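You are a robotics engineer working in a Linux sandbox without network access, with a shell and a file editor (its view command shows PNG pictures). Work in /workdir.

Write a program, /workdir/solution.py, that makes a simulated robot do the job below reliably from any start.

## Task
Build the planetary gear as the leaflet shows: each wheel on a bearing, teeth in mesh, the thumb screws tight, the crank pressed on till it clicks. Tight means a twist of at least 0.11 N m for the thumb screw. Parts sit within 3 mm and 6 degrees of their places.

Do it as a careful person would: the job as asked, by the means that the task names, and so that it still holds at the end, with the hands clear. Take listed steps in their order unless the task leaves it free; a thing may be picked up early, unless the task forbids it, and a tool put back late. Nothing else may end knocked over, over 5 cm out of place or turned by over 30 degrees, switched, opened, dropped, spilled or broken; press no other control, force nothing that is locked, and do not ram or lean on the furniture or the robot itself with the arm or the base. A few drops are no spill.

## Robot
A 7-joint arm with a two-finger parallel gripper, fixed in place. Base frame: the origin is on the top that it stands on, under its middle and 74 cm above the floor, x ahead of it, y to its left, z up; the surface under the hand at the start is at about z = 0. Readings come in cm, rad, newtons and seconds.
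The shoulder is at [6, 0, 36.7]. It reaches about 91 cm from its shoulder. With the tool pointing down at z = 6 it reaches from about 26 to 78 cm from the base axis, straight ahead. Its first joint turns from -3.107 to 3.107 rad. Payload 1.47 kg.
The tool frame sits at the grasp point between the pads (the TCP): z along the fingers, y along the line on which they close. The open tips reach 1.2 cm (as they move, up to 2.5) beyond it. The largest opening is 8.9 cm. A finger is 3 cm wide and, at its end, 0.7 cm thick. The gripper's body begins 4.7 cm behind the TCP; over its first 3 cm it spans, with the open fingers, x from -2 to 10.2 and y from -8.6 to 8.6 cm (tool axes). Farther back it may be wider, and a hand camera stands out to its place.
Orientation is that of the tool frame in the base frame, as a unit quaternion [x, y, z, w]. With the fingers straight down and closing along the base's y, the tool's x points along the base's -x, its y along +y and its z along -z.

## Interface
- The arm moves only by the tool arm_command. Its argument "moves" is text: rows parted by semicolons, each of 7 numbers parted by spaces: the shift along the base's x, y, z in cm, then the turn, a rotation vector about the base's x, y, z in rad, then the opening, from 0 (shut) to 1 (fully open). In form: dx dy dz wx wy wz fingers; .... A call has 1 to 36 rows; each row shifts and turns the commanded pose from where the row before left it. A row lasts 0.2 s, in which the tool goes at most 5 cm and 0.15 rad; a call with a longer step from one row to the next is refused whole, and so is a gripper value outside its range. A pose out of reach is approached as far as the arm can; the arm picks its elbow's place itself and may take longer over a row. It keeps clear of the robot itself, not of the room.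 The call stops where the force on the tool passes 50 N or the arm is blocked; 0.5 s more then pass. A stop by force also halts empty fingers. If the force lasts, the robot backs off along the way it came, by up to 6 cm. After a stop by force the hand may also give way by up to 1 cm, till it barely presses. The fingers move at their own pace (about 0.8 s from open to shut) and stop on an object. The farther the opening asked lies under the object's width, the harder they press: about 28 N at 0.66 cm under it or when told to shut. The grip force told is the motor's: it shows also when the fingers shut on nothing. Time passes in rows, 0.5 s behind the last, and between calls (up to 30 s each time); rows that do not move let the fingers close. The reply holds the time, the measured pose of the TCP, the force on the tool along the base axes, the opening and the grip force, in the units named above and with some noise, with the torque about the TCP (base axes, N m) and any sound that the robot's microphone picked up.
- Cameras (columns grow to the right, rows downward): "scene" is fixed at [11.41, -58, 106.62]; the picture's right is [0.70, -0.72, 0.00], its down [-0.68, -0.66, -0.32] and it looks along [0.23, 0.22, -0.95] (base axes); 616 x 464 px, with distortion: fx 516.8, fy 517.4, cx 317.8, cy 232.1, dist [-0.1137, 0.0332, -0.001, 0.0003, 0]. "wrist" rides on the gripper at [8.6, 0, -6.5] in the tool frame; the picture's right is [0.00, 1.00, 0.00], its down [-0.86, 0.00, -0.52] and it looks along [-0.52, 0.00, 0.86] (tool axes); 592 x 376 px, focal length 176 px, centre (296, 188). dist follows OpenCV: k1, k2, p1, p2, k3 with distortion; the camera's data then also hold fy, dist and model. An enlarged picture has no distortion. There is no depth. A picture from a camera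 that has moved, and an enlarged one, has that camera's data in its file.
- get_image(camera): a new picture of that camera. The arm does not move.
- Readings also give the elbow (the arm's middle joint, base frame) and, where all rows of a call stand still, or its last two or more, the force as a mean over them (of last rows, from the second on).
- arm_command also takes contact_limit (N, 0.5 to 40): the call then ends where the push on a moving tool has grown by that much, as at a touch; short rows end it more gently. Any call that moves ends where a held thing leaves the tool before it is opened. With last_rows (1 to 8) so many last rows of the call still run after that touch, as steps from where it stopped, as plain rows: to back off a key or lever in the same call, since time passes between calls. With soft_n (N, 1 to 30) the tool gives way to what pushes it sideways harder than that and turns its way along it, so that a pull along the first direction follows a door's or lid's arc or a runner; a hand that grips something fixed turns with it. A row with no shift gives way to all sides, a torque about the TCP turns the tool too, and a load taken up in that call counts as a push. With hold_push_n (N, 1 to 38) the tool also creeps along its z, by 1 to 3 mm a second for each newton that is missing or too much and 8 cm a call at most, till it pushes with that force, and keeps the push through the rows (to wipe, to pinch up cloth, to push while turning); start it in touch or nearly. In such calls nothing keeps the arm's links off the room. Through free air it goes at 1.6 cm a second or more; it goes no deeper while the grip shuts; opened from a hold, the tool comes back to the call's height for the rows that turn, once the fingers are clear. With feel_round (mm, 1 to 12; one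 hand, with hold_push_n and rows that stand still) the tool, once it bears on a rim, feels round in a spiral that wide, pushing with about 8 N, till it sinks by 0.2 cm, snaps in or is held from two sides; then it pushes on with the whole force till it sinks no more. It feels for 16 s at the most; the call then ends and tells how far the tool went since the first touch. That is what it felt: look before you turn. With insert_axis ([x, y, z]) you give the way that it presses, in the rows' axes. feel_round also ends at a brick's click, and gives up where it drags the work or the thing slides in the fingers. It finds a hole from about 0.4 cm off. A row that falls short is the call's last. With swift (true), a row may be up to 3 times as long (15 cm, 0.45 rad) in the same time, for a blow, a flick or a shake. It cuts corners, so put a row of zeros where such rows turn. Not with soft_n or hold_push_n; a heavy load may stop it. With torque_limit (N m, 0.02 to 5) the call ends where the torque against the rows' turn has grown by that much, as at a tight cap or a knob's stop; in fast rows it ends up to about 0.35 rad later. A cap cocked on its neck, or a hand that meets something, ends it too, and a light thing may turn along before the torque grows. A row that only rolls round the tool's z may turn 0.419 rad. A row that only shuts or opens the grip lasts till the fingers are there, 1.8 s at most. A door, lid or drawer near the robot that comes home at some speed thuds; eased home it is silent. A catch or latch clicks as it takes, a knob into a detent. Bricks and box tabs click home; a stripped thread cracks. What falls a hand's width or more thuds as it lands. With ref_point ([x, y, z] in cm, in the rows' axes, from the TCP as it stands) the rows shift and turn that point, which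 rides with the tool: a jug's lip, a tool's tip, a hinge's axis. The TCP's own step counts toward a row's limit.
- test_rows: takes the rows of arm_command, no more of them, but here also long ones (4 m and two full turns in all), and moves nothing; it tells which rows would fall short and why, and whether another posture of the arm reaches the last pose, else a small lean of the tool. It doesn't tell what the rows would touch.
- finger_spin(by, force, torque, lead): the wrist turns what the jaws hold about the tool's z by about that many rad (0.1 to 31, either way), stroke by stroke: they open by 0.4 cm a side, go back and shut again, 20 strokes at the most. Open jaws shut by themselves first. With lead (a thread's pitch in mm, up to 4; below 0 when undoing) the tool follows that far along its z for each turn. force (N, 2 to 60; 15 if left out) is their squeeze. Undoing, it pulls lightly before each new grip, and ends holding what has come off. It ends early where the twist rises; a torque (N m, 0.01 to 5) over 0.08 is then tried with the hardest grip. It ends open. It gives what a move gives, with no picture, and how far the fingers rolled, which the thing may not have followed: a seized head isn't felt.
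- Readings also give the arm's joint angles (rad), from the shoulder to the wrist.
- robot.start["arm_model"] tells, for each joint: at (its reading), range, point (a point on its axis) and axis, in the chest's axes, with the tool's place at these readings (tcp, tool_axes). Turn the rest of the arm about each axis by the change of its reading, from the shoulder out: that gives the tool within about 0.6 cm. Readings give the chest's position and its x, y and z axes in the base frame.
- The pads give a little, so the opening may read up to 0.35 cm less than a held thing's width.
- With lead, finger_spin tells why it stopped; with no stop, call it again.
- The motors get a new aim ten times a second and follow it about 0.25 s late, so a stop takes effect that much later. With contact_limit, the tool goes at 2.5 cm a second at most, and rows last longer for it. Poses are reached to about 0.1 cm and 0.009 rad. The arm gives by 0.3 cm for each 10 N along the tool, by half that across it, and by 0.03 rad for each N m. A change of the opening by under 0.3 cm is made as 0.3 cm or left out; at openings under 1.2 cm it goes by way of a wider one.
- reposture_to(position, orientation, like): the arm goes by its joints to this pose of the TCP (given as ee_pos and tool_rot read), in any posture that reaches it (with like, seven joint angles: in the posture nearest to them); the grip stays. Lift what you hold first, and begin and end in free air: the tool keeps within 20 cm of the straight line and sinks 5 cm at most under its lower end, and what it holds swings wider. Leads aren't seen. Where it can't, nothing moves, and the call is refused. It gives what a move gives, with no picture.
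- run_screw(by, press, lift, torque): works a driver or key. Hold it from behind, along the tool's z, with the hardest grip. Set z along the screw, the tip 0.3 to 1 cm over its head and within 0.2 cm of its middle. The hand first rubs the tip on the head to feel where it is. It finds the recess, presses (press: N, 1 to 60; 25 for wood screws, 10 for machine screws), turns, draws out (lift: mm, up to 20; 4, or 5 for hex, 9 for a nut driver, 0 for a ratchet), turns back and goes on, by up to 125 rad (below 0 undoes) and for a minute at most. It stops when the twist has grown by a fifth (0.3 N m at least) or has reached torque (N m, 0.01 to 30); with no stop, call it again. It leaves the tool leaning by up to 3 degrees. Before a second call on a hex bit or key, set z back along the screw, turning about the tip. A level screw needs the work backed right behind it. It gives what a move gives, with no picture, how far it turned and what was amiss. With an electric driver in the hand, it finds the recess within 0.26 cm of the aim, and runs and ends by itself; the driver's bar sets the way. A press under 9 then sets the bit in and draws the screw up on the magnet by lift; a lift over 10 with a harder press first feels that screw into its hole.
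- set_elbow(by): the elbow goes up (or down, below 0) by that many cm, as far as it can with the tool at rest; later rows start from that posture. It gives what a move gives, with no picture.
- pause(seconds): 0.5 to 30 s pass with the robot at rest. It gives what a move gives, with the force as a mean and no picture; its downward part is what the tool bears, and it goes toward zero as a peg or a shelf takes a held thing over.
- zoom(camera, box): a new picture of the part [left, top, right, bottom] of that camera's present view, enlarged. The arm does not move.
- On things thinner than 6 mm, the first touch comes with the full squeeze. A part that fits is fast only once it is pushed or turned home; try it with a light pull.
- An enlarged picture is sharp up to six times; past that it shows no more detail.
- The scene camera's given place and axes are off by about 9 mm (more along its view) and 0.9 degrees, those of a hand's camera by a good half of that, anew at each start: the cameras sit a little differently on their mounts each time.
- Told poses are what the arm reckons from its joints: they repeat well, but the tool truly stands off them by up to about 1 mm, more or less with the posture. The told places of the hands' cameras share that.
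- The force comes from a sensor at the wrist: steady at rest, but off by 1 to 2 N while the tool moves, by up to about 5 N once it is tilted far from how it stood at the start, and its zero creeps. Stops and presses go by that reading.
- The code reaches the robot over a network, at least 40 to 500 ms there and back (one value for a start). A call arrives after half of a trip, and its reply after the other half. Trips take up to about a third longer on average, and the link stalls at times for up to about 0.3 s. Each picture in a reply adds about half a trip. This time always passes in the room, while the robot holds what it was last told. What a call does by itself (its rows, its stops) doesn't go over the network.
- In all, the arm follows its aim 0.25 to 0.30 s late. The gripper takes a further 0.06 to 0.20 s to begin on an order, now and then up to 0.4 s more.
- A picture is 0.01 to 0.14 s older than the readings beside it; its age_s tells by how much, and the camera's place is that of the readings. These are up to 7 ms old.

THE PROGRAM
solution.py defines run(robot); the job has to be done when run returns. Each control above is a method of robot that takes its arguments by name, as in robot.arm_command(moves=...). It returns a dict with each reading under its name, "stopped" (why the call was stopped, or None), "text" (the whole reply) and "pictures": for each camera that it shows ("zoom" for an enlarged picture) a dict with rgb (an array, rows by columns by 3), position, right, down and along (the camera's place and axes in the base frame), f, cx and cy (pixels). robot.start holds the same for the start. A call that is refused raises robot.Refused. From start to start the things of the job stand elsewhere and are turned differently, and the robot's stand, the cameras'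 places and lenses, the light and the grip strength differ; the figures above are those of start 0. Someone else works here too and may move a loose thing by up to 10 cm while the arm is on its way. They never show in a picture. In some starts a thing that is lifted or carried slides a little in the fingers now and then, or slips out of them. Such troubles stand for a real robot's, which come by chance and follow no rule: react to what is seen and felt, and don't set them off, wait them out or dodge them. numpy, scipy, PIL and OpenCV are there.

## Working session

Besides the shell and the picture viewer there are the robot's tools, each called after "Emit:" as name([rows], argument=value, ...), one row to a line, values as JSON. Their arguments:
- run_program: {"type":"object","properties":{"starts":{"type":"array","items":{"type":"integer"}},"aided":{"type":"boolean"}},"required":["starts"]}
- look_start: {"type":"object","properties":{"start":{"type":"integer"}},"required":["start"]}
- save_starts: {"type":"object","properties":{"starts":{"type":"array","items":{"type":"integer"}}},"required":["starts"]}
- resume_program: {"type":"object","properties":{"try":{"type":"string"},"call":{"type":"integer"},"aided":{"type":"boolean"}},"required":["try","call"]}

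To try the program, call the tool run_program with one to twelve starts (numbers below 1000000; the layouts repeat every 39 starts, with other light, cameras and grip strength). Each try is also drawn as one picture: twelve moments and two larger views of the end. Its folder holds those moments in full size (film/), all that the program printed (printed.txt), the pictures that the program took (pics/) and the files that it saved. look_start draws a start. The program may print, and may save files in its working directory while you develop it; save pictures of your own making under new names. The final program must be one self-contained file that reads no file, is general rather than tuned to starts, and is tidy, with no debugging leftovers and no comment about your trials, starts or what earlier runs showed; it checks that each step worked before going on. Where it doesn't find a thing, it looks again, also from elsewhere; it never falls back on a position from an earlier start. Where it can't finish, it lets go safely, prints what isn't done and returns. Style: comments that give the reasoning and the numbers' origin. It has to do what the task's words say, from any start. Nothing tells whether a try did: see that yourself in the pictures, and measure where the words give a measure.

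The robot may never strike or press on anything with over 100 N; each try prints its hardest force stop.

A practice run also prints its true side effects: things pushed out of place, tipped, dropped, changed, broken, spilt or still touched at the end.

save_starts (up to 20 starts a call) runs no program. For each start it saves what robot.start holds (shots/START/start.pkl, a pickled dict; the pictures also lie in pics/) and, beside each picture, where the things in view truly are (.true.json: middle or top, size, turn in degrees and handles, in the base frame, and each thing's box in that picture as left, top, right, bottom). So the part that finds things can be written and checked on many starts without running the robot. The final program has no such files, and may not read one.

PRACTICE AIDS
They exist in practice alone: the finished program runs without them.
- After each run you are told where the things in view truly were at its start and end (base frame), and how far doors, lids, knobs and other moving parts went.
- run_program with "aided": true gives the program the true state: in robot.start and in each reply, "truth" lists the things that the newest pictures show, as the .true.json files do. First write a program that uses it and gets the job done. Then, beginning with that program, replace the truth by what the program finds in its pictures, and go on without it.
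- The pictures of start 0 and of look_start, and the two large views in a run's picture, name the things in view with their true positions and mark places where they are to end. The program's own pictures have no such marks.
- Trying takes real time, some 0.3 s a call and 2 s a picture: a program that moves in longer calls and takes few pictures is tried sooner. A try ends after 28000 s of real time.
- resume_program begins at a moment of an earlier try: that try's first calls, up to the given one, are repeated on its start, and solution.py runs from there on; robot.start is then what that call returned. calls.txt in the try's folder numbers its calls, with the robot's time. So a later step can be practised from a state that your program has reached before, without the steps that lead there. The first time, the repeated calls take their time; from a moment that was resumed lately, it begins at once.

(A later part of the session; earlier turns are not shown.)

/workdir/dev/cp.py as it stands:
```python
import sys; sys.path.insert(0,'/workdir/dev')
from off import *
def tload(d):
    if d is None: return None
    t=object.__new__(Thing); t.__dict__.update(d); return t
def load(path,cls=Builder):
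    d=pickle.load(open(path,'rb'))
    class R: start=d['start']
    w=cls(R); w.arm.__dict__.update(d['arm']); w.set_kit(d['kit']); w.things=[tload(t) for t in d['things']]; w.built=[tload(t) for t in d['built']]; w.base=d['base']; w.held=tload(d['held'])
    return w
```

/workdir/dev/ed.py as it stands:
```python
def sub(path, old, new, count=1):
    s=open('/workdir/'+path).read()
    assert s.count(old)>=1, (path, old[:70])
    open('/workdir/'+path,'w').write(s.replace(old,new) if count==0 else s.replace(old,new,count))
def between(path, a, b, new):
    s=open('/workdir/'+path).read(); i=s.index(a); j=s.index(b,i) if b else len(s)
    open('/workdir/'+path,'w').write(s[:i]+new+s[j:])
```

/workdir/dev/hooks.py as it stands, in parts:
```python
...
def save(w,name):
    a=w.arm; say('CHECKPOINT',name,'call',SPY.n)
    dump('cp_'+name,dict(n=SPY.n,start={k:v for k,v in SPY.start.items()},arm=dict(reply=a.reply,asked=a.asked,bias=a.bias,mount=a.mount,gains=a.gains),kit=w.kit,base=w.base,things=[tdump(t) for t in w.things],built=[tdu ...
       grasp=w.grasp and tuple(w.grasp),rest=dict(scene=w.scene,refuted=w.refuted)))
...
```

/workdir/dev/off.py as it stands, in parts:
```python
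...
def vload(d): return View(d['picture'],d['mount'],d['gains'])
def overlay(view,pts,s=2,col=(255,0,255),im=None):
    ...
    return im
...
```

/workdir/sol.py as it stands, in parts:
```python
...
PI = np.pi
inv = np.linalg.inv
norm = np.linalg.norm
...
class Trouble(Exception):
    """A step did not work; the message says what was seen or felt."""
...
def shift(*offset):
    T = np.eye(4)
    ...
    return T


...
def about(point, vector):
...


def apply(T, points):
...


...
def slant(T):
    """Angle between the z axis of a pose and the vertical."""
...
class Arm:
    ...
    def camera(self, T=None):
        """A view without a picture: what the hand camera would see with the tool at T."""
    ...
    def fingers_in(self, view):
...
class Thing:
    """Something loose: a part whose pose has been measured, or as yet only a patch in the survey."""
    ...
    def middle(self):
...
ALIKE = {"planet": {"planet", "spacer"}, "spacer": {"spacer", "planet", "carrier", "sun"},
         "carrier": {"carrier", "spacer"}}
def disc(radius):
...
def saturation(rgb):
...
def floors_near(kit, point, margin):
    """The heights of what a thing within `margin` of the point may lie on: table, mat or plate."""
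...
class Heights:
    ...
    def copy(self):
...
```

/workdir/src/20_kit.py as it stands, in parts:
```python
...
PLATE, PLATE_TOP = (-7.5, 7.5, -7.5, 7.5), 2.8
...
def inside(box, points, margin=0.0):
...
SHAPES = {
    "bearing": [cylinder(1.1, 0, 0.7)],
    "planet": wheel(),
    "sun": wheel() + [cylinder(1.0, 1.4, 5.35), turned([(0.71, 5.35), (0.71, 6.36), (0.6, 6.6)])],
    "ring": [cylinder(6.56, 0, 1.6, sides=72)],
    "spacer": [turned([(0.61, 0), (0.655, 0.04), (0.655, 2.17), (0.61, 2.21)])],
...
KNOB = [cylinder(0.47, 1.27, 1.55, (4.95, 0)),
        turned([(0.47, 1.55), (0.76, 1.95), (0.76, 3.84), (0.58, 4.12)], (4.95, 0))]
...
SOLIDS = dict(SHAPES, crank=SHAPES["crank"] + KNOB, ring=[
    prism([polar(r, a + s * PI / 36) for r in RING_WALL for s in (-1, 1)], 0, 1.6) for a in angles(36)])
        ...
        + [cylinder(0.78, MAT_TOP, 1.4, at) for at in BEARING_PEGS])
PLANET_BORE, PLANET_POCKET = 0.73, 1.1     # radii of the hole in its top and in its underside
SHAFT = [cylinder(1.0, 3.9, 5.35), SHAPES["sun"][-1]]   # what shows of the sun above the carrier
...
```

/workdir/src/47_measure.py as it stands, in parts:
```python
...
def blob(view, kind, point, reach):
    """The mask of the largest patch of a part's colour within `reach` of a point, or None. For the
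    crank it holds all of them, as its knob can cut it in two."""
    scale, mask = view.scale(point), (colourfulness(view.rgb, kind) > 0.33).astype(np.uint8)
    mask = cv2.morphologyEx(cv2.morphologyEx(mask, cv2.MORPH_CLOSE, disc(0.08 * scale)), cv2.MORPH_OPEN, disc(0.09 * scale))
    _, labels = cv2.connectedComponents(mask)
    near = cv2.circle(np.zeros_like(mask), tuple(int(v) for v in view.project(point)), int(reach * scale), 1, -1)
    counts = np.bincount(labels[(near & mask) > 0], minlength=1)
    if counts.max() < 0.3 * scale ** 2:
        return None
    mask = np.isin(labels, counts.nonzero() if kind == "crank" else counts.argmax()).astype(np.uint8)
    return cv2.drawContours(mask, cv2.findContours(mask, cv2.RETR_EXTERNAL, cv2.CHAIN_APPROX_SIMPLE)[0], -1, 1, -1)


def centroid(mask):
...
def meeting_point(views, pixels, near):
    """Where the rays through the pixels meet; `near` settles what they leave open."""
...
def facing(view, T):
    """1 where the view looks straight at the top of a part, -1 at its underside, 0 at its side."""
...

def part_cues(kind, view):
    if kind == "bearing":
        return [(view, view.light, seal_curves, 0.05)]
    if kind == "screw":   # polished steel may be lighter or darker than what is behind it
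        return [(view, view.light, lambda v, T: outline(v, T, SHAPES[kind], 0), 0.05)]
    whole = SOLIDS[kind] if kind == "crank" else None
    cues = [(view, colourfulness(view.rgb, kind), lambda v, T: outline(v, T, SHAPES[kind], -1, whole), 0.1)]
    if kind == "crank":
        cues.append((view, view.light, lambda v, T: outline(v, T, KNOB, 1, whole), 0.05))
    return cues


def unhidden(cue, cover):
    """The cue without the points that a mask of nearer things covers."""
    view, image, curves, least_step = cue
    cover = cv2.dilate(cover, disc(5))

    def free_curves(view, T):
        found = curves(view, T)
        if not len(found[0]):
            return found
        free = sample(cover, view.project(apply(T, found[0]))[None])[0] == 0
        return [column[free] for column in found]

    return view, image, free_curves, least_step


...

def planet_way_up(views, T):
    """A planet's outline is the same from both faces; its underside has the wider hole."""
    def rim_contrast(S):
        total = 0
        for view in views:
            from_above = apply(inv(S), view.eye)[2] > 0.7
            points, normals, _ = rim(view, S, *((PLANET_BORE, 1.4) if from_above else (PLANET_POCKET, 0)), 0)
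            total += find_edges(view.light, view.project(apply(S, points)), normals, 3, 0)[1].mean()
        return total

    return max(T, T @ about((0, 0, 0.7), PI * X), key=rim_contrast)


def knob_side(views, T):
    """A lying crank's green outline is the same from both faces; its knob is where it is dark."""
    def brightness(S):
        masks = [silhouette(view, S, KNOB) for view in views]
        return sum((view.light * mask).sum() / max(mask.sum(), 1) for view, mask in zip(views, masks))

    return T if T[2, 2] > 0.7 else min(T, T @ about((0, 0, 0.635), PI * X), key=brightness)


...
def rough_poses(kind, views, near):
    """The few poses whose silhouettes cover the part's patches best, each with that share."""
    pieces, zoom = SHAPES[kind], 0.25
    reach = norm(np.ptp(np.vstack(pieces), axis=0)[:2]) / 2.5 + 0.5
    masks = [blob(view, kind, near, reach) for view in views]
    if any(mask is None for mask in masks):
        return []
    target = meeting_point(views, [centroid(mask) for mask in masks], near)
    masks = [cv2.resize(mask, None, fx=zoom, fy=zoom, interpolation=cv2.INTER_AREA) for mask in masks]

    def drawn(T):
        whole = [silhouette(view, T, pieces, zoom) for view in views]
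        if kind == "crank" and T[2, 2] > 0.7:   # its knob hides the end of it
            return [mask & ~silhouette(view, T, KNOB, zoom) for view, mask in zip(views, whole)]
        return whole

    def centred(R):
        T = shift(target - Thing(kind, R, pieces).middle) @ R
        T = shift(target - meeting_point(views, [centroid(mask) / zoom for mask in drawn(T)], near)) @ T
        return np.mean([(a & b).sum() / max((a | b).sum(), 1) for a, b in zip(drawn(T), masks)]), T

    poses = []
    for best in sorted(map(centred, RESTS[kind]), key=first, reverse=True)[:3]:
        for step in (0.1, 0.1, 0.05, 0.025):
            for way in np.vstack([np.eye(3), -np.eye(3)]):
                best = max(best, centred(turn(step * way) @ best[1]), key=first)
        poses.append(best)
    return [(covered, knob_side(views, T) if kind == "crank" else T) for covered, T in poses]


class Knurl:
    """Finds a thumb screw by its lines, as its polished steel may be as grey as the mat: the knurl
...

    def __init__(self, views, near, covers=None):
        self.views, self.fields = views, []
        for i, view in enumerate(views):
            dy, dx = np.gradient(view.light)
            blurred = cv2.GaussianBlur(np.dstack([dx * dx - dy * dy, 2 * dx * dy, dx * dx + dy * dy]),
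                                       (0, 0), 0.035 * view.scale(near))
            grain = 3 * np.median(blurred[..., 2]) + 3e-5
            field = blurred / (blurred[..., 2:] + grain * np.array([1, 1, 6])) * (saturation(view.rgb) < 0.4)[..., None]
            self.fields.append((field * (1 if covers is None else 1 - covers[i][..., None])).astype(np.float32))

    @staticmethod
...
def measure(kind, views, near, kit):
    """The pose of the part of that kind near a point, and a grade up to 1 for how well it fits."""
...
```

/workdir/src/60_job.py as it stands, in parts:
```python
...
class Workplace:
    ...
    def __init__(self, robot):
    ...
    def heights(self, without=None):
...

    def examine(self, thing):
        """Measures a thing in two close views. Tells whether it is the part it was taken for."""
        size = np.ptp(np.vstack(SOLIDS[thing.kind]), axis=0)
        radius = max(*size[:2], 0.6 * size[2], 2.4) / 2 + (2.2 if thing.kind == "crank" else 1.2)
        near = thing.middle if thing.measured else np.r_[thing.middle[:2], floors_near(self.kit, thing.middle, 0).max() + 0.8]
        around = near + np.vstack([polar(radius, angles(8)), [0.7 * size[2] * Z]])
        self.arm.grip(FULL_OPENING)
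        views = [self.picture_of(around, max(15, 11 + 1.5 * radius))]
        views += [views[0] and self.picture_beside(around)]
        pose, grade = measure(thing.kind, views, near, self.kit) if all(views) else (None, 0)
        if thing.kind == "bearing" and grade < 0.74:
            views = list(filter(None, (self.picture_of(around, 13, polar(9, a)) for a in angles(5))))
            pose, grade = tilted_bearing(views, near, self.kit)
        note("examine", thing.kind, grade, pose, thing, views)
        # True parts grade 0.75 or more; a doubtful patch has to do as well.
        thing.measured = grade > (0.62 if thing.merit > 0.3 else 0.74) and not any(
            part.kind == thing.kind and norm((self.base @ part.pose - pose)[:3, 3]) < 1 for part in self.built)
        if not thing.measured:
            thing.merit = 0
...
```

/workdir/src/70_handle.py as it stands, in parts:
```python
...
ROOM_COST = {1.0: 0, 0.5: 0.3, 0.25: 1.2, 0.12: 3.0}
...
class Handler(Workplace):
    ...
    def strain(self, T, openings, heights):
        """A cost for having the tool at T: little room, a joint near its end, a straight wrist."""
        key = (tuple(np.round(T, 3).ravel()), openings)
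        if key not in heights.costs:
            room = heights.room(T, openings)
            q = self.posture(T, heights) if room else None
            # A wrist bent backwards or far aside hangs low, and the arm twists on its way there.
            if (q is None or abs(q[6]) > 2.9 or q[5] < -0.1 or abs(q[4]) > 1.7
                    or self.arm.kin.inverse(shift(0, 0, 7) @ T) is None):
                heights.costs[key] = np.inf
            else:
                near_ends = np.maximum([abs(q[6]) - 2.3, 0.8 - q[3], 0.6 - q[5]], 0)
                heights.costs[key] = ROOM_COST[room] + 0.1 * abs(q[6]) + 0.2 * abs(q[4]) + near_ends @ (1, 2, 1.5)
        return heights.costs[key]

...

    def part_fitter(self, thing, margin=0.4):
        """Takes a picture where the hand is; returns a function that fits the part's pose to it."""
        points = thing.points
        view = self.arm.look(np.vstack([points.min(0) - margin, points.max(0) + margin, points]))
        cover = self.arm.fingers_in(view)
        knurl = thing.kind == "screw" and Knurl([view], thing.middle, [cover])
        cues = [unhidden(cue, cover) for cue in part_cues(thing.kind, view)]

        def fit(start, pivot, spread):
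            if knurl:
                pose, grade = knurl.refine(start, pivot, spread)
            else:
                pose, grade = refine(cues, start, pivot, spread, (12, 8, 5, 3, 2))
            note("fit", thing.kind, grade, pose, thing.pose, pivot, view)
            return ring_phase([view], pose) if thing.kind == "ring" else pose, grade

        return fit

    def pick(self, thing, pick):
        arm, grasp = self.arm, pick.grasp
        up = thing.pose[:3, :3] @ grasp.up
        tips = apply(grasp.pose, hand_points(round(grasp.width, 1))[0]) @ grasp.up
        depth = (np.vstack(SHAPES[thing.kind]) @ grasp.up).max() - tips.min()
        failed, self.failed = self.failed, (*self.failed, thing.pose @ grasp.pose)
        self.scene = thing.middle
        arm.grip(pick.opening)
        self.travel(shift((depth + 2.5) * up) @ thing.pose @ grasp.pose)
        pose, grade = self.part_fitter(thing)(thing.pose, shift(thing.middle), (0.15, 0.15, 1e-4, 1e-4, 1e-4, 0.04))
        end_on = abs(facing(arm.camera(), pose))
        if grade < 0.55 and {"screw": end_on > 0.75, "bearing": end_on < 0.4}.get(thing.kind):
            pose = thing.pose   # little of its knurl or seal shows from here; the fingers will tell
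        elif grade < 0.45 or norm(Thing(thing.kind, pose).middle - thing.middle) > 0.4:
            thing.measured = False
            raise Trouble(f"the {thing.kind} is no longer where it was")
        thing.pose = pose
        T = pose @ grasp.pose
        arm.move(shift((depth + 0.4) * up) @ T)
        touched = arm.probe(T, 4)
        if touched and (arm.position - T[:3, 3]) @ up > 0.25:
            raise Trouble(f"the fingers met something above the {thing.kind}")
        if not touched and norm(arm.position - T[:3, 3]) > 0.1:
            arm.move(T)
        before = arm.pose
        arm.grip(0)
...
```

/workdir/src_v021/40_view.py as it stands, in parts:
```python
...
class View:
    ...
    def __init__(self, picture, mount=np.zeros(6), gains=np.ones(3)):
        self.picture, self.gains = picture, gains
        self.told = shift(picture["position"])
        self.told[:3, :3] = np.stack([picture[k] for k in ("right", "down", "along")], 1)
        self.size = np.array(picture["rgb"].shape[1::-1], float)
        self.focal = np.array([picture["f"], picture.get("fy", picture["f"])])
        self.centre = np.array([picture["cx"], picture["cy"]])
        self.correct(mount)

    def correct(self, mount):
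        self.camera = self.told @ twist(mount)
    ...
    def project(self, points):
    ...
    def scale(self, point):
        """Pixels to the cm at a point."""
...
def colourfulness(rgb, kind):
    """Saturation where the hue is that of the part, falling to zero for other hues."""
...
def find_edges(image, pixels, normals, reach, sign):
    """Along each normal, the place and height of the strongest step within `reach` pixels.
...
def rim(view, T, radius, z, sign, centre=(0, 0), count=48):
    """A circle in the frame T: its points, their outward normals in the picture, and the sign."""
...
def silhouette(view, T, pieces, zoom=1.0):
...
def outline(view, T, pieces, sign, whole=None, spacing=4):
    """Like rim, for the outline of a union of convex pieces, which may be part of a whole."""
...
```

```bash
cd /workdir && ls runs | tail -30; du -sh runs; df -h . | tail -1; cat dev/fake2.py; sed -n 1,200p dev/fake.py
```

```text
017_start51
017_start8
018_start17
019_start15
019_start18
019_start9
020_start1
020_start11
020_start14
020_start42
020_start43
020_start47
020_start48
020_start49
020_start5
020_start57
020_start7
020_start84
021_start0
021_start11
021_start12
021_start15
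021_start16
021_start17
021_start18
021_start19
021_start2
021_start6
021_start8
021_start9
9.4G	runs
/dev/vda        252G   12G   70G  14% /
"""Dry run: kinematic fake robot, perfect perception, collision check against the true heights."""
import sys; sys.path.insert(0,'/workdir/dev')
from off import *
import sol, traceback
class Fake:
    class Refused(Exception): pass
    def __init__(s,n):
        s.start=Dummy(n).start; s.kin=Kinematics(s.start); s.T=told_pose(s.start); s.q=np.array(s.start['joint angles']); s.o=8.87; s.t=0; s.calls=0
        s.floor=-99; s.width=0; s.aim=None; s.hit=set(); s.ctx=''; s.pics=0; s.check=None
    def reply(s,stopped=None,F=0,text=''):
        s.calls+=1; s.t+=0.8
        q=s.kin.inverse(s.T)
        if q is not None: s.q=q
        return {'t':s.t,'ee_pos':s.T[:3,3].tolist(),'tool_rot':Rotation.from_matrix(s.T[:3,:3]).as_quat().tolist(),'contact_force':[0,0,F],'wrist_torque':[0,0,0],'opening':s.o,'joint angles':s.q.tolist(),'stopped':stopped,'text':text}
    def arm_command(s,moves,contact_limit=None,torque_limit=None,**k):
        rows=np.array([[float(v) for v in r.split()] for r in moves.split(';')]); assert len(rows)<=36 and np.isfinite(rows).all()
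        pen=getattr(s,'pen',0)
        for r in rows:
            assert norm(r[:3])<=5 and (norm(r[3:6])<=0.15 or (not r[:3].any() and norm(r[3:6])<=.419)),r
            s.t+=max(0.2,norm(r[:3])/2.5) if contact_limit else 0.2
            o=max(r[6]*8.88,s.width); s.t+=abs(o-s.o)*0.1; s.o=o
            s.T=shift(r[:3]-pen*Z)@about(s.T[:3,3],r[3:6])@s.T
            pen=max(0,s.floor-s.T[2,3]); s.T[2,3]+=pen
            if s.check: s.check()
            if torque_limit:
                s.turned+=-r[5]
                if s.turned>38: s.spun=1; return s.reply('the torque grew')
            if pen and contact_limit: s.pen=0; return s.reply('touch')
        s.pen=pen
        return dict(s.reply(F=pen/0.04),heard='snap' if pen>.5 and 'crank' in s.ctx else '')
    def reposture_to(s,position,orientation,like):
        s.T=told_pose(dict(ee_pos=position,tool_rot=orientation)); s.t+=3; return s.reply()
    def zoom(s,camera,box):
        p=dict(s.start['pictures']['wrist']); C=s.T@CAMERA; k=592/(box[2]-box[0]); s.t+=.5; s.pics+=1
        p.update(right=C[:3,0],down=C[:3,1],along=C[:3,2],position=C[:3,3],f=p['f']*k,cx=(p['cx']-box[0])*k,cy=(p['cy']-box[1])*k); p.pop('fy',0)
        return {'pictures':{'zoom':p}}
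def dry(n,steps=None,verbose=False):
    rng=np.random.default_rng(n); base=n%20; kit=kit0(base)@shift(0,0,-.03); R=Fake(base)
    truth=[Thing('bearing',kit@shift(*at,1.4)) for at in BEARING_PEGS]
    H=Heights(kit,lambda x:np.full(len(x),15.5)); H.add(kit,SOLIDS['base'])
    for t in truth: H.add(t.pose,t.solid)
    def put(kind,Rm,at=None):
        for _ in range(3000):
            p=np.array(at if at is not None else (rng.uniform(-28,31),rng.uniform(-22,13)),float); at=None
            T=turn(rng.uniform(0,2*PI)*Z)@Rm; P=Thing(kind,T).points; T=shift(p[0]-P[:,0].mean(),p[1]-P[:,1].mean(),-P[:,2].min())@T
            P=Thing(kind,T).points; on=inside(MAT,P)
            if on.mean()>.8: T=shift(0,0,MAT_TOP)@T
            elif on.any() or P[:,1].min()<-23.8 or P[:,1].max()>15: continue
            t=Thing(kind,kit@T); Q=t.points.copy(); Q[:,2]=kit[2,3]+.9
            r=norm((t.middle-R.kin.shoulder)[:2])
            if H.gap(Q,1.0)>0 and H.gap(Q,.5)>0 and H.gap(Q,0)>0 and r<76 and (r>21 or kind=='ring'): truth.append(t); H.add(t.pose,[np.vstack(t.solid)]); return
        raise SystemExit('no place')
    I=np.eye(4); put('ring',I,(-19.5,4) if rng.random()<.85 else None); put('carrier',I); put('crank',turn(PI/2*X)); put('sun',I)
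    for _ in range(3): put('planet',I); put('spacer',I if rng.random()<.8 else LYING); put('screw',LYING)
    def patches():
        out=[]
        for t in truth:
            P=apply(inv(kit),t.points); hull=P[cv2.convexHull(P[:,:2].astype(np.float32),returnPoints=False).ravel()]
            if t.kind in('screw','bearing'): out.append(Survey.patch(w.maps,t.kind,(apply(inv(kit)@t.pose,(0,0,2.)) if t.kind=='screw' else P.mean(0))+polar(1.25,angles(12)),2.8,1.5))
            else: out.append(Survey.patch(w.maps,t.kind,hull,PATCHES[t.kind][1],.8))
        return out
    sol.measure=lambda kind,views,near,kit:(lambda t:(t.pose.copy(),.9) if t and norm((t.middle-near)[:2])<3 else (None,0))(min([t for t in truth if t.kind==kind],key=lambda t:norm(t.middle-near),default=None))
    def note(what,*a):
        if what=='plan': verbose and print('   plan',a[0],a[1],a[2] and (round(a[2].grasp.cost,2),round(a[2].opening,1),round(float(a[2].grasp.pose[:3,0]@a[2].grasp.up),2)))
        elif what in('TROUBLE',) : print('  ',what,*a)
    sol.note=note; sol.refine=lambda cues,T,*a:(T,.9)
    class B(Builder):
        def survey(s,tiles,aside=np.zeros(3)):
            def add(*a): pass
            s.maps.add=add; Builder.survey(s,tiles,aside)
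        def part_fitter(s,thing,margin=.4):
            f=Builder.part_fitter(s,thing,margin)
            return lambda start,pivot,spread:(start,.9)
        def heights(s,without=None): return Builder.heights(s,without)
        def locate(s): b=s.base; sol.search_level=lambda *a:np.zeros(4); Builder.locate(s); s.base=b
        def planets_heading(s): Builder.planets_heading(s); return 0.
        def pick(s,thing,pick):
            t=min(truth,key=lambda t:norm(t.middle-thing.middle)); R.skip=t; s.hmap=None; assert norm(t.middle-thing.middle)<.5
            g=s.arm.grip
            def grip(w):
                if w==0: R.width=pick.grasp.width
                g(w)
            s.arm.grip=grip
            try: Builder.pick(s,thing,pick)
            finally: s.arm.grip=g
            truth.remove(t)
        def let_go(s):
            t=Builder.let_go(s); R.width=0; R.floor=-99
            if norm((t.middle-s.base[:3,3])[:2])>7: truth.append(Thing(t.kind,t.pose@about((0,0,1.105),PI*X) if t.kind=='spacer' and t.pose[2,2]<-.7 else t.pose)); R.skip=truth[-1]
            s.hmap=None; return t
        def move_part(s,thing,seats=()):
            if verbose: at=inv(kit)@thing.pose; print('   move',thing.kind,at[:3,3],'axis',at[:3,2],'reach',round(norm((thing.middle-s.arm.kin.shoulder)[:2])),'rel heading',round(wrap(heading(thing.pose[:3,2])-heading(s.arm.kin.shoulder-thing.middle)),2))
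            return Builder.move_part(s,thing,seats)
        def recover(s): raise Hopeless('stop')
        def carry(s,goals,hover,enough=0.):
            g=Builder.carry(s,goals,hover,enough); R.floor=(g@inv(s.held.pose))[2,3]; return g
        def work_in(s,T,step,axis): R.floor=T[2,3]+max(step.bites-.15,0); return Builder.work_in(s,T,step,axis)
        def find_mouth(s,T,step,axis): R.floor=T[2,3]+step.bites-.15; s.touch_at(shift(0,0,step.entry+.35)@T,1,3)
        def tap_in(s,T): R.spun=R.turned=0; R.floor=T[2,3]-LEAD_IN; return Builder.tap_in(s,T)
        def screw_down(s,free):
            R.width=1.85; r=Builder.screw_down(s,free); R.width=0; return r
        def find_head(s,screw): return s.base@shift(*screw.pose[:2,3],PIN_TOP-LEAD_IN-THREAD*R.spun)
        def press(s,part,spot,opening,start,limit=44):
            R.floor=apply(s.base@part.pose,spot)[2]+tip_reach(opening); r=Builder.press(s,part,spot,opening,start,limit); R.floor=-99; return r
    w=B(R); w.set_kit(kit); w.maps=Survey(kit); w.hmap=None; R.skip=None
    w.maps.things=patches
    def check():
        if w.hmap is None:
            w.hmap=w.fixed.copy()
            for t in truth:
                if t is not R.skip: w.hmap.add(t.pose,t.solid)
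            for t in w.built[:-1 if 'screw' in R.ctx and w.built[-1].kind=='screw' and len(w.built)>int(R.ctx[5:])+1 else None]: w.hmap.add(w.base@t.pose,t.solid)
        g=w.hmap.gap(apply(R.T,np.vstack(hand_points(round(R.o,1)))),0.0)
        if g<-0.08 and R.ctx not in R.hit: R.hit.add(R.ctx); print('   COLLISION',R.ctx,round(g,2),apply(inv(kit),R.T[:3,3]),R.o,[f.name for f in traceback.extract_stack() if 'sol.py' in f.filename][-6:])
    R.check=check
    w.survey(TILES); times=[round(R.t)]
    for i,step in enumerate(STEPS):
        if steps and step.kind not in steps: w.built.append(Thing(step.kind,shift(step.place)@turn(PIN_ANGLES[0]*Z*(step.kind=='carrier')))); continue
        R.ctx=f'{step.kind}{i}'; t0=R.t; c0=time.time(); w.hmap=None
        try: w.do(step)
        except Trouble as e: print('   FAILED',n,R.ctx,e,[(np.round(apply(inv(kit),t.middle),1),round(norm((t.middle-R.kin.shoulder)[:2]))) for t in truth if t.kind==step.kind]); break
        times.append((step.kind[:2],round(R.t-t0),round(time.time()-c0)))
    w.withdraw(); print(n,'t',round(R.t),'calls',R.calls,'pics',R.pics,' '.join(str(t).replace(' ','').replace("'",'') for t in times),flush=True)
if __name__=='__main__':
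    for n in eval(sys.argv[1]): dry(n,sys.argv[2].split(',') if len(sys.argv)>2 else None,len(sys.argv)>3)
"""Dry run: kinematic fake robot, perfect perception, collision check against the true heights."""
import sys; sys.path.insert(0,'/workdir/dev')
from off import *
import sol, traceback
FITS=pickle.load(open('/workdir/dev/fits.pkl','rb'))
class Fake:
    class Refused(Exception): pass
    def __init__(s,n):
        s.start=Dummy(n).start; s.kin=Kinematics(s.start); s.T=told_pose(s.start); s.q=np.array(s.start['joint angles']); s.o=8.87; s.t=0; s.calls=0
        s.floor=-99; s.width=0; s.aim=None; s.hit=set(); s.ctx=''; s.pics=0; s.check=None
    def reply(s,stopped=None,F=0,text=''):
        s.calls+=1; s.t+=0.8
        q=s.kin.inverse(s.T)
        if q is not None: s.q=q
        return {'t':s.t,'ee_pos':s.T[:3,3].tolist(),'tool_rot':Rotation.from_matrix(s.T[:3,:3]).as_quat().tolist(),'contact_force':[0,0,F],'wrist_torque':[0,0,0],'opening':s.o,'joint angles':s.q.tolist(),'stopped':stopped,'text':text}
    def arm_command(s,moves,contact_limit=None,torque_limit=None,**k):
        rows=np.array([[float(v) for v in r.split()] for r in moves.split(';')]); assert len(rows)<=36 and np.isfinite(rows).all()
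        pen=getattr(s,'pen',0)
        for r in rows:
            assert norm(r[:3])<=5 and (norm(r[3:6])<=0.15 or (not r[:3].any() and norm(r[3:6])<=.419)),r
            s.t+=max(0.2,norm(r[:3])/2.5) if contact_limit else 0.2
            o=max(r[6]*8.88,s.width); s.t+=abs(o-s.o)*0.1; s.o=o
            s.T=shift(r[:3]-pen*Z)@about(s.T[:3,3],r[3:6])@s.T
            pen=max(0,s.floor-s.T[2,3]); s.T[2,3]+=pen
            if s.check: s.check()
            if torque_limit:
                s.turned+=-r[5]
                if s.turned>38: s.spun=1; return s.reply('the torque grew')
            if pen and contact_limit: s.pen=0; return s.reply('touch')
        s.pen=pen
        return dict(s.reply(F=pen/0.04),heard='snap' if pen>.5 and 'crank' in s.ctx else '')
    def reposture_to(s,position,orientation,like):
        s.T=told_pose(dict(ee_pos=position,tool_rot=orientation)); s.t+=3; return s.reply()
    def zoom(s,camera,box):
        p=dict(s.start['pictures']['wrist']); C=s.T@CAMERA; k=592/(box[2]-box[0]); s.t+=.5; s.pics+=1
        p.update(right=C[:3,0],down=C[:3,1],along=C[:3,2],position=C[:3,3],f=p['f']*k,cx=(p['cx']-box[0])*k,cy=(p['cy']-box[1])*k); p.pop('fy',0)
        return {'pictures':{'zoom':p}}
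def dry(n,steps=None,verbose=False):
    D=data(n); kit=D['kit']; R=Fake(n)
    truth=[Thing(k,T) for k,v in FITS.items() for s,T,_ in v if s==n and k!='bearing']
    truth+=[Thing('bearing',kit@shift(*at,1.4)) for at in BEARING_PEGS]
    for t in D['truth']:
        if t['name']=='planet gear' and min(norm((np.array(t['centre'])-x.middle)[:2]) for x in truth if x.kind=='planet')>1:
            truth.append(Thing('planet',shift(np.array(t['centre'])-.7*Z)@turn(rad(t['yaw'])*Z)))
    sol.measure=lambda kind,views,near,kit:(lambda t:(t.pose.copy(),.9) if t and norm((t.middle-near)[:2])<3 else (None,0))(min([t for t in truth if t.kind==kind],key=lambda t:norm(t.middle-near),default=None))
    def note(what,*a):
        if what=='plan': (verbose or not a[2] or a[1]!='direct') and print('   plan',a[0],a[1],a[2] and (round(a[2].grasp.cost,2),round(a[2].opening,1),round(float(a[2].grasp.pose[:3,0]@a[2].grasp.up),2)))
        elif what in('TROUBLE',) or (what=='goal' and a[0]>1): print('  ',what,*a)
    sol.note=note; sol.refine=lambda cues,T,*a:(T,.9)
    class B(Builder):
        def survey(s,tiles,aside=np.zeros(3)):
            def add(*a): pass
            s.maps.add=add; Builder.survey(s,tiles,aside)
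        def part_fitter(s,thing,margin=.4):
            f=Builder.part_fitter(s,thing,margin)
            return lambda start,pivot,spread:(start,.9)
        def heights(s,without=None): return Builder.heights(s,without)
        def locate(s): b=s.base; sol.search_level=lambda *a:np.zeros(4); Builder.locate(s); s.base=b
        def planets_heading(s): Builder.planets_heading(s); return 0.
        def pick(s,thing,pick):
            t=min(truth,key=lambda t:norm(t.middle-thing.middle)); R.skip=t; s.hmap=None; assert norm(t.middle-thing.middle)<.5
            g=s.arm.grip
            def grip(w):
                if w==0: R.width=pick.grasp.width
                g(w)
            s.arm.grip=grip
            try: Builder.pick(s,thing,pick)
            finally: s.arm.grip=g
            truth.remove(t)
        def let_go(s):
            t=Builder.let_go(s); R.width=0; R.floor=-99
            if norm((t.middle-s.base[:3,3])[:2])>7: truth.append(Thing(t.kind,t.pose@about((0,0,1.105),PI*X) if t.kind=='spacer' and t.pose[2,2]<-.7 else t.pose)); R.skip=truth[-1]
            s.hmap=None; return t
        def move_part(s,thing,seats=()):
            if verbose: at=inv(kit)@thing.pose; print('   move',thing.kind,at[:3,3],'axis',at[:3,2],'reach',round(norm((thing.middle-s.arm.kin.shoulder)[:2])),'rel heading',round(wrap(heading(thing.pose[:3,2])-heading(s.arm.kin.shoulder-thing.middle)),2))
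            return Builder.move_part(s,thing,seats)
        def recover(s): raise Hopeless('stop')
        def carry(s,goals,hover,enough=0.):
            g=Builder.carry(s,goals,hover,enough); R.floor=(g@inv(s.held.pose))[2,3]; return g
        def work_in(s,T,step,axis): R.floor=T[2,3]+max(step.bites-.15,0); return Builder.work_in(s,T,step,axis)
        def find_mouth(s,T,step,axis): R.floor=T[2,3]+step.bites-.15; s.touch_at(shift(0,0,step.entry+.35)@T,1,3)
        def tap_in(s,T): R.spun=R.turned=0; R.floor=T[2,3]-LEAD_IN; print('   tap lean',round(np.degrees(np.arccos(-R.T[2,2]))),R.q); return Builder.tap_in(s,T)
        def screw_down(s,free):
            R.width=1.85; r=Builder.screw_down(s,free); R.width=0; return r
        def find_head(s,screw): return s.base@shift(*screw.pose[:2,3],PIN_TOP-LEAD_IN-THREAD*R.spun)
        def press(s,part,spot,opening,start,limit=44):
            R.floor=apply(s.base@part.pose,spot)[2]+tip_reach(opening); r=Builder.press(s,part,spot,opening,start,limit); R.floor=-99; return r
    w=B(R); w.set_kit(kit); w.maps=Survey(kit); w.hmap=None; R.skip=None
    for b,d in D['survey']: w.maps.add(b,vload(d),kit,[])
    def check():
        if w.hmap is None:
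            w.hmap=w.fixed.copy()
            for t in truth:
                if t is not R.skip: w.hmap.add(t.pose,t.solid)
            for t in w.built[:-1 if 'screw' in R.ctx and w.built[-1].kind=='screw' and len(w.built)>int(R.ctx[5:])+1 else None]: w.hmap.add(w.base@t.pose,t.solid)
        g=w.hmap.gap(apply(R.T,np.vstack(hand_points(round(R.o,1)))),0.0)
        if g<-0.08 and R.ctx not in R.hit: R.hit.add(R.ctx); print('   COLLISION',R.ctx,round(g,2),apply(inv(kit),R.T[:3,3]),R.o,[f.name for f in traceback.extract_stack() if 'sol.py' in f.filename][-6:])
    R.check=check
    w.survey(TILES); times=[round(R.t)]
    for i,step in enumerate(STEPS):
        if steps and step.kind not in steps: w.built.append(Thing(step.kind,shift(step.place)@turn(PIN_ANGLES[0]*Z*(step.kind=='carrier')))); continue
        R.ctx=f'{step.kind}{i}'; t0=R.t; c0=time.time(); w.hmap=None
        try: w.do(step)
        except Trouble as e: print('   FAILED',R.ctx,e); break
        times.append((step.kind[:2],round(R.t-t0),round(time.time()-c0)))
    w.withdraw(); print(n,'t',round(R.t),'calls',R.calls,'pics',R.pics,' '.join(str(t).replace(' ','').replace("'",'') for t in times),flush=True)
if __name__=='__main__':
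    for n in [int(a) for a in sys.argv[1].split(',')]: dry(n,sys.argv[2].split(',') if len(sys.argv)>2 else None,len(sys.argv)>3)
```

```bash
cd /workdir && cat > /tmp/e1.py <<'EOF'
import sys; sys.path.insert(0,'/workdir/dev')
from ed import *
sub('src/70_handle.py','abs(q[6]) > 2.9 or','abs(q[6]) > 2.97 or')
sub('src/70_handle.py','''                near_ends = np.maximum([abs(q[6]) - 2.3, 0.8 - q[3], 0.6 - q[5]], 0)
                heights.costs[key] = ROOM_COST[room] + 0.1 * abs(q[6]) + 0.2 * abs(q[4]) + near_ends @ (1, 2, 1.5)''',
'''                near_ends = np.maximum([abs(q[6]) - 2.3, abs(q[6]) - 2.88, 0.8 - q[3], 0.6 - q[5]], 0)
                heights.costs[key] = (ROOM_COST[room] + 0.1 * abs(q[6]) + 0.2 * abs(q[4])
                                      + near_ends @ (1, 40, 2, 1.5))''')
between('src/47_measure.py','def planet_way_up','def knob_side','''def planet_way_up(views, T):
    """A planet's outline is the same from both faces, but the rim of its pocket shows only on its
    underside, with a step of about 0.3; the top is blank there."""
    def pocket_shows(view, S):
        points, normals, _ = rim(view, S, PLANET_POCKET, 0, 0)
        step = find_edges(view.light, view.project(apply(S, points)), normals, 3, 0)[1].mean()
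        return (min(step, 0.2) - 0.06) * max(-facing(view, S @ shift(0, 0, 0.7)), 0)

    return max(T, T @ about((0, 0, 0.7), PI * X), key=lambda S: sum(pocket_shows(view, S) for view in views))


''')
sub('src/20_kit.py','PLANET_BORE, PLANET_POCKET = 0.73, 1.1     # radii of the hole in its top and in its underside','PLANET_POCKET = 1.13                       # radius of the hole in its underside')
# covers
sub('src/40_view.py','''        self.correct(mount)

    def correct''','''        self.cover = np.zeros(picture["rgb"].shape[:2], np.uint8)   # where it tells nothing of a part
        self.correct(mount)

    def correct''')
sub('src/47_measure.py','''    scale, mask = view.scale(point), (colourfulness(view.rgb, kind) > 0.33).astype(np.uint8)
''','''    scale, mask = view.scale(point), (colourfulness(view.rgb, kind) > 0.33) & (1 - view.cover)
''')
sub('src/47_measure.py','''    return cv2.drawContours(mask, cv2.findContours(mask, cv2.RETR_EXTERNAL, cv2.CHAIN_APPROX_SIMPLE)[0], -1, 1, -1)
''','''    contours, _ = cv2.findContours(mask, cv2.RETR_EXTERNAL, cv2.CHAIN_APPROX_SIMPLE)
    return cv2.drawContours(mask, contours, -1, 1, -1) & ~view.cover
''')
between('src/47_measure.py','def part_cues','def unhidden','''def part_cues(kind, view):
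    whole = SOLIDS[kind] if kind == "crank" else None
    if kind == "bearing":
        cues = [(view, view.light, seal_curves, 0.05)]
    elif kind == "screw":   # it is measured by its knurl instead
        cues = []
    else:
        cues = [(view, colourfulness(view.rgb, kind), lambda v, T: outline(v, T, SHAPES[kind], -1, whole), 0.1)]
    if kind == "crank":
        cues.append((view, view.light, lambda v, T: outline(v, T, KNOB, 1, whole), 0.05))
    return [unhidden(cue, view.cover) for cue in cues]


''')
sub('src/47_measure.py','''    masks = [cv2.resize(mask, None, fx=zoom, fy=zoom, interpolation=cv2.INTER_AREA) for mask in masks]

    def drawn(T):
        whole = [silhouette(view, T, pieces, zoom) for view in views]
''','''    masks, covers = ([cv2.resize(mask, None, fx=zoom, fy=zoom, interpolation=cv2.INTER_AREA) for mask in group]
                     for group in (masks, [view.cover for view in views]))

    def drawn(T):
        whole = [silhouette(view, T, pieces, zoom) & ~cover for view, cover in zip(views, covers)]
''')
sub('src/47_measure.py','''        T = shift(target - meeting_point(views, [centroid(mask) / zoom for mask in drawn(T)], near)) @ T
''','''        for _ in range(3 if np.any(covers) else 1):
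            T = shift(target - meeting_point(views, [centroid(mask) / zoom for mask in drawn(T)], near)) @ T
''')
sub('src/47_measure.py','''    def __init__(self, views, near, covers=None):
        self.views, self.fields = views, []
        for i, view in enumerate(views):''','''    def __init__(self, views, near):
        self.views, self.fields = views, []
        for view in views:''')
sub('src/47_measure.py','''            field = blurred / (blurred[..., 2:] + grain * np.array([1, 1, 6])) * (saturation(view.rgb) < 0.4)[..., None]
            self.fields.append((field * (1 if covers is None else 1 - covers[i][..., None])).astype(np.float32))
''','''            steel = (saturation(view.rgb) < 0.4) & (view.cover == 0)
            field = blurred / (blurred[..., 2:] + grain * np.array([1, 1, 6])) * steel[..., None]
            self.fields.append(field.astype(np.float32))
''')
sub('src/70_handle.py','''    def part_fitter(self, thing, margin=0.4):''','''    def part_fitter(self, thing, margin=0.4, loose=False):''')
sub('src/70_handle.py','''        cover = self.arm.fingers_in(view)
        knurl = thing.kind == "screw" and Knurl([view], thing.middle, [cover])
        cues = [unhidden(cue, cover) for cue in part_cues(thing.kind, view)]
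''','''        if loose:
            self.cover_alike(view, thing.kind, thing.middle)
        view.cover |= self.arm.fingers_in(view)
        knurl = thing.kind == "screw" and Knurl([view], thing.middle)
        cues = part_cues(thing.kind, view)
''')
between('src/70_handle.py','        pose, grade = self.part_fitter(thing)(thing.pose, shift(thing.middle), (0.15','        thing.pose = pose\n','''        fit = self.part_fitter(thing, loose=True)
        pose, grade = fit(thing.pose, shift(thing.middle), (0.15, 0.15, 1e-4, 1e-4, 1e-4, 0.04))
        end_on = abs(facing(arm.camera(), pose))
        in_place = norm(Thing(thing.kind, pose).middle - thing.middle) < 0.4
        if (grade < 0.55 and {"screw": end_on > 0.75, "bearing": end_on < 0.4}.get(thing.kind)
                or 0.17 < grade < 0.45 and in_place):
            pose = thing.pose   # little of it shows from here; the fingers will tell
        elif grade < 0.45 or not in_place:
            thing.measured = False
            raise Trouble(f"the {thing.kind} is no longer where it was")
''')
sub('src/60_job.py','''    def examine(self, thing):''','''    def cover_alike(self, view, kind, near):
        """Covers the built parts in a view that could be taken for a loose one of that kind."""
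        for part in self.built:
            if part.kind in ALIKE.get(kind, {kind}) and inside(PLATE, apply(inv(self.base), near), 5):
                mask = silhouette(view, self.base @ part.pose, part.solid)
                view.cover |= cv2.dilate(mask, disc(0.15 * view.scale(near)))

    def examine(self, thing):''')
sub('src/60_job.py','''        pose, grade = measure(thing.kind, views, near, self.kit) if all(views) else (None, 0)
''','''        for view in filter(None, views):
            self.cover_alike(view, thing.kind, near)
        pose, grade = measure(thing.kind, views, near, self.kit) if all(views) else (None, 0)
''')
EOF
python3 /tmp/e1.py && ./build.sh && for s in 11 8 19; do echo == $s; grep -n "DROP\|examine\|TROUBLE\|FAILED" runs/021_start$s/log.txt | cut -c1-150 | awk -v s=$s '1' | sed -n '1,200p' | grep -A12 "DROP [4-6] \|DROP 1[01] spacer\|DROP 9 " | head -45; done
```

```text
== 11
750:# DROP 5 planet [-3.96  3.1  10.53] now [-3.87  3.04  3.65]
751:# TROUBLE test drop
766:# examine 548 planet 0.3 merit 0.96 [-2.27  2.98  4.88] tilt 142.92
782:# examine 562 planet 0.97 merit 0.79 [-19.58  -8.03   0.88] tilt 0.0
813:# examine 585 planet 0.97 merit 1.0 [  2.96 -14.03   0.88] tilt 0.0
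917:# examine 656 planet 0.3 merit 0.24 [-1.69  3.08  3.85] tilt 31.62
922:# examine 660 planet 0.36 merit 0.2 [36.9   9.07  1.84] tilt 153.79
930:# examine 666 planet 0.31 merit 0.04 [-1.95  3.96  5.21] tilt 148.2
961:# examine 688 planet 0.38 merit 0.04 [37.57  8.42  1.07] tilt 30.46
1001:# FAILED 6 no planet is to be found
1015:# examine 727 sun 0.94 merit 0.75 [23.08  2.82  0.83] tilt 0.0
1081:# examine 770 ring 0.96 merit 0.73 [-19.49   4.     0.75] tilt 0.0
1108:# examine 789 ring 0.99 merit 1.0 [-17.    -4.01   0.81] tilt 0.0
--
1663:# DROP 10 spacer [ -0.13 -10.02   8.68] now [  0.13 -10.16   1.95]
1664:# TROUBLE test drop
1688:# examine 1191 spacer 0.94 merit 0.99 [  0.09 -10.02   0.85] tilt 0.0
1743:# examine 1227 spacer 0.37 merit 0.86 [-6.65  3.87  2.72] tilt 0.0
1757:# examine 1239 spacer 0.94 merit 0.71 [ 28.85 -15.31   0.8 ] tilt 0.0
1802:# examine 1268 carrier 0.94 merit 0.79 [-4.36 13.64  0.72] tilt 11.34
1845:# examine 1296 screw 0.93 merit 2.28 [18.29  4.55  1.72] tilt 90.0
1850:# examine 1300 crank 0.93 merit 0.97 [ 9.5  -6.43  2.04] tilt 90.77
1878:# examine 1320 screw 0.83 merit 1.0 [21.96  0.7   1.75] tilt 90.0
1905:# DROP 13 screw [-4.8   4.13 14.25] now [-3.47  2.04  4.75]
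1906:# TROUBLE test drop
1917:# examine 1351 screw 0.88 merit 2.21 [ 27.12 -10.09   1.75] tilt 90.0
1945:# examine 1371 screw 0.83 merit 1.0 [20.03  5.21  1.75] tilt 90.0
== 8
755:# DROP 6 planet [-2.14  0.96 10.55] now [-3.04  1.88  4.7 ]
756:# TROUBLE test drop
772:# examine 543 planet 0.3 merit 0.79 [-2.77  1.42  4.91] tilt 161.71
830:# examine 585 planet 0.31 merit 0.2 [-2.75  1.42  5.03] tilt 163.89
835:# examine 589 planet 0.35 merit 0.19 [36.75  9.24  2.07] tilt 134.71
843:# examine 595 planet 0.3 merit 0.03 [-2.84  1.33  5.18] tilt 162.44
873:# examine 616 planet 0.37 merit 0.04 [37.6   8.4   1.07] tilt 31.19
911:# FAILED 6 no planet is to be found
925:# examine 653 sun 0.9 merit 0.81 [-13.9  -20.81   0.61] tilt 16.3
945:# DROP 7 sun [-2.74 -3.68 13.17] now [ 0.25 -8.52  3.5 ]
946:# TROUBLE test drop
965:# examine 684 sun 0.94 merit 0.59 [-1.18 -6.26  5.51] tilt 130.26
999:# examine 705 sun 0.95 merit 1.0 [15.13  2.42  3.24] tilt 104.86
--
1198:# DROP 9 spacer [-0.75  6.74 11.41] now [-0.12 14.38  0.8 ]
1199:# TROUBLE test drop
1219:# examine 859 spacer 0.9 merit 0.95 [ 14.49 -10.71   0.88] tilt 0.0
1224:# examine 863 screw 0.79 merit 1.57 [ 13.76 -16.49   1.73] tilt 90.0
1273:# examine 887 spacer 0.92 merit 0.69 [26.1  10.    0.87] tilt 0.0
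1278:# examine 891 crank 0.96 merit 0.89 [28.1   5.18  2.08] tilt 89.96
1322:# examine 920 spacer 0.94 merit 0.64 [-0.22 13.41  0.73] tilt 90.0
1327:# examine 924 screw 0.31 merit 1.17 [ 2.84 17.15  0.97] tilt 90.0
1337:# examine 928 screw 0.4 merit 1.25 [ 6.42 16.38  0.21] tilt 64.17
1343:# TROUBLE the fingers cannot get at the spacer
1358:# examine 941 spacer 0.94 merit 0.64 [-0.23 13.42  0.73] tilt 90.0
1363:# examine 945 screw 0.31 merit 0.3 [ 5.91 17.09  0.2 ] tilt 64.17
1373:# examine 949 screw 0.33 merit 0.31 [10.49 19.04  0.92] tilt 90.0
== 19
674:# DROP 6 planet [ 9.39  0.3  10.51] now [ 8.79 -0.1   2.71]
675:# TROUBLE test drop
690:# examine 479 planet 0.94 merit 0.71 [ 8.52 -0.17  2.18] tilt 37.06
695:# examine 483 bearing 1.0 merit 1.11 [ 4.88 -0.07  2.72] tilt 0.0
698:# TROUBLE a pose is out of reach
714:# examine 498 planet 0.94 merit 0.72 [ 8.49 -0.16  2.07] tilt 37.25
719:# examine 502 bearing 0.99 merit 1.15 [ 4.9  -0.06  2.72] tilt 0.0
722:# TROUBLE a pose is out of reach
738:# examine 517 planet 0.94 merit 0.72 [ 8.5  -0.18  2.14] tilt 37.13
743:# examine 521 bearing 1.0 merit 1.15 [ 4.89 -0.06  2.72] tilt 0.0
746:# TROUBLE a pose is out of reach
762:# examine 536 planet 0.94 merit 0.73 [ 8.51 -0.19  2.14] tilt 37.1
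767:# examine 540 bearing 0.99 merit 1.12 [ 4.88 -0.05  2.72] tilt 0.0
--
1041:# DROP 9 spacer [ 0.45 -0.09 11.27] now [2.78 1.81 3.51]
1042:# TROUBLE test drop
1061:# examine 751 spacer 0.91 merit 0.76 [  2.4  -10.8    0.85] tilt 0.0
1119:# examine 781 spacer 0.95 merit 0.64 [ 0.07 13.73  0.71] tilt 90.0
1134:# examine 785 spacer 0.21 merit 0.59 [1.36 1.71 3.92] tilt 107.43
1152:# examine 801 spacer 0.95 merit 0.64 [ 0.05 13.73  0.71] tilt 90.0
1167:# TROUBLE the fingers cannot get at the spacer
1186:# examine 818 spacer 0.95 merit 0.65 [ 0.06 13.72  0.72] tilt 90.0
1197:# TROUBLE the fingers cannot get at the spacer
1216:# examine 835 spacer 0.95 merit 0.64 [ 0.06 13.73  0.71] tilt 90.0
1227:# TROUBLE the fingers cannot get at the spacer
1246:# examine 852 spacer 0.96 merit 0.64 [ 0.06 13.72  0.66] tilt 90.0
1257:# TROUBLE the fingers cannot get at the spacer
```

```bash
cd /workdir && cat > dev/t_cov.py <<'EOF'
import sys; sys.path.insert(0,'/workdir/dev')
from cp import *
import sol
def case(s,i,ex,run='021'):
    w=load(f'/workdir/runs/{run}_start{s}/cp_{i}.pkl'); d=pickle.load(open(f'/workdir/runs/{run}_start{s}/ex{ex}.pkl','rb'))
    w.built=[b for b in w.built if b.pose[2,3]>-5]
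    th=tload(d['thing']); views=[vload(v) for v in d['views']]
    near = th.middle if th.measured else np.r_[th.middle[:2], floors_near(w.kit, th.middle, 0).max() + 0.8]
    for v in views: w.cover_alike(v,th.kind,near)
    t0=time.time(); T,g=measure(th.kind,views,near,w.kit)
    print(s,i,ex,th.kind,round(g,2),None if T is None else ((inv(w.kit)@T)[:3,3],round(np.degrees(slant(T)))),round(time.time()-t0,1))
    ims=[]
    for v in views:
        im=overlay(v,np.zeros((0,3)),1) if T is None else overlay(v,apply(T,outline(v,T,SHAPES[th.kind],0,spacing=8)[0]),1)
        im=im.copy(); cv2.drawContours(im,cv2.findContours(v.cover,cv2.RETR_LIST,cv2.CHAIN_APPROX_SIMPLE)[0],-1,(0,255,255),1); ims.append(im)
    return np.hstack(ims)
if __name__=='__main__':
    Image.fromarray(np.vstack([case(*c) for c in eval(sys.argv[1])])).save('/workdir/v/a.png')
EOF
python3 dev/t_cov.py "[(11,6,548),(8,6,543),(19,10,785),(11,11,1227)]"
```

```text
11 6 548 planet 0.88 (array([-3.938,  3.188,  2.991]), 6) 0.6
8 6 543 planet 0.94 (array([-2.654,  1.83 ,  4.158]), 44) 0.6
19 10 785 spacer 0.85 (array([3.911, 1.509, 3.444]), 90) 0.4
11 11 1227 spacer 0.36 (array([-6.651,  3.862,  2.72 ]), 0) 0.4
```

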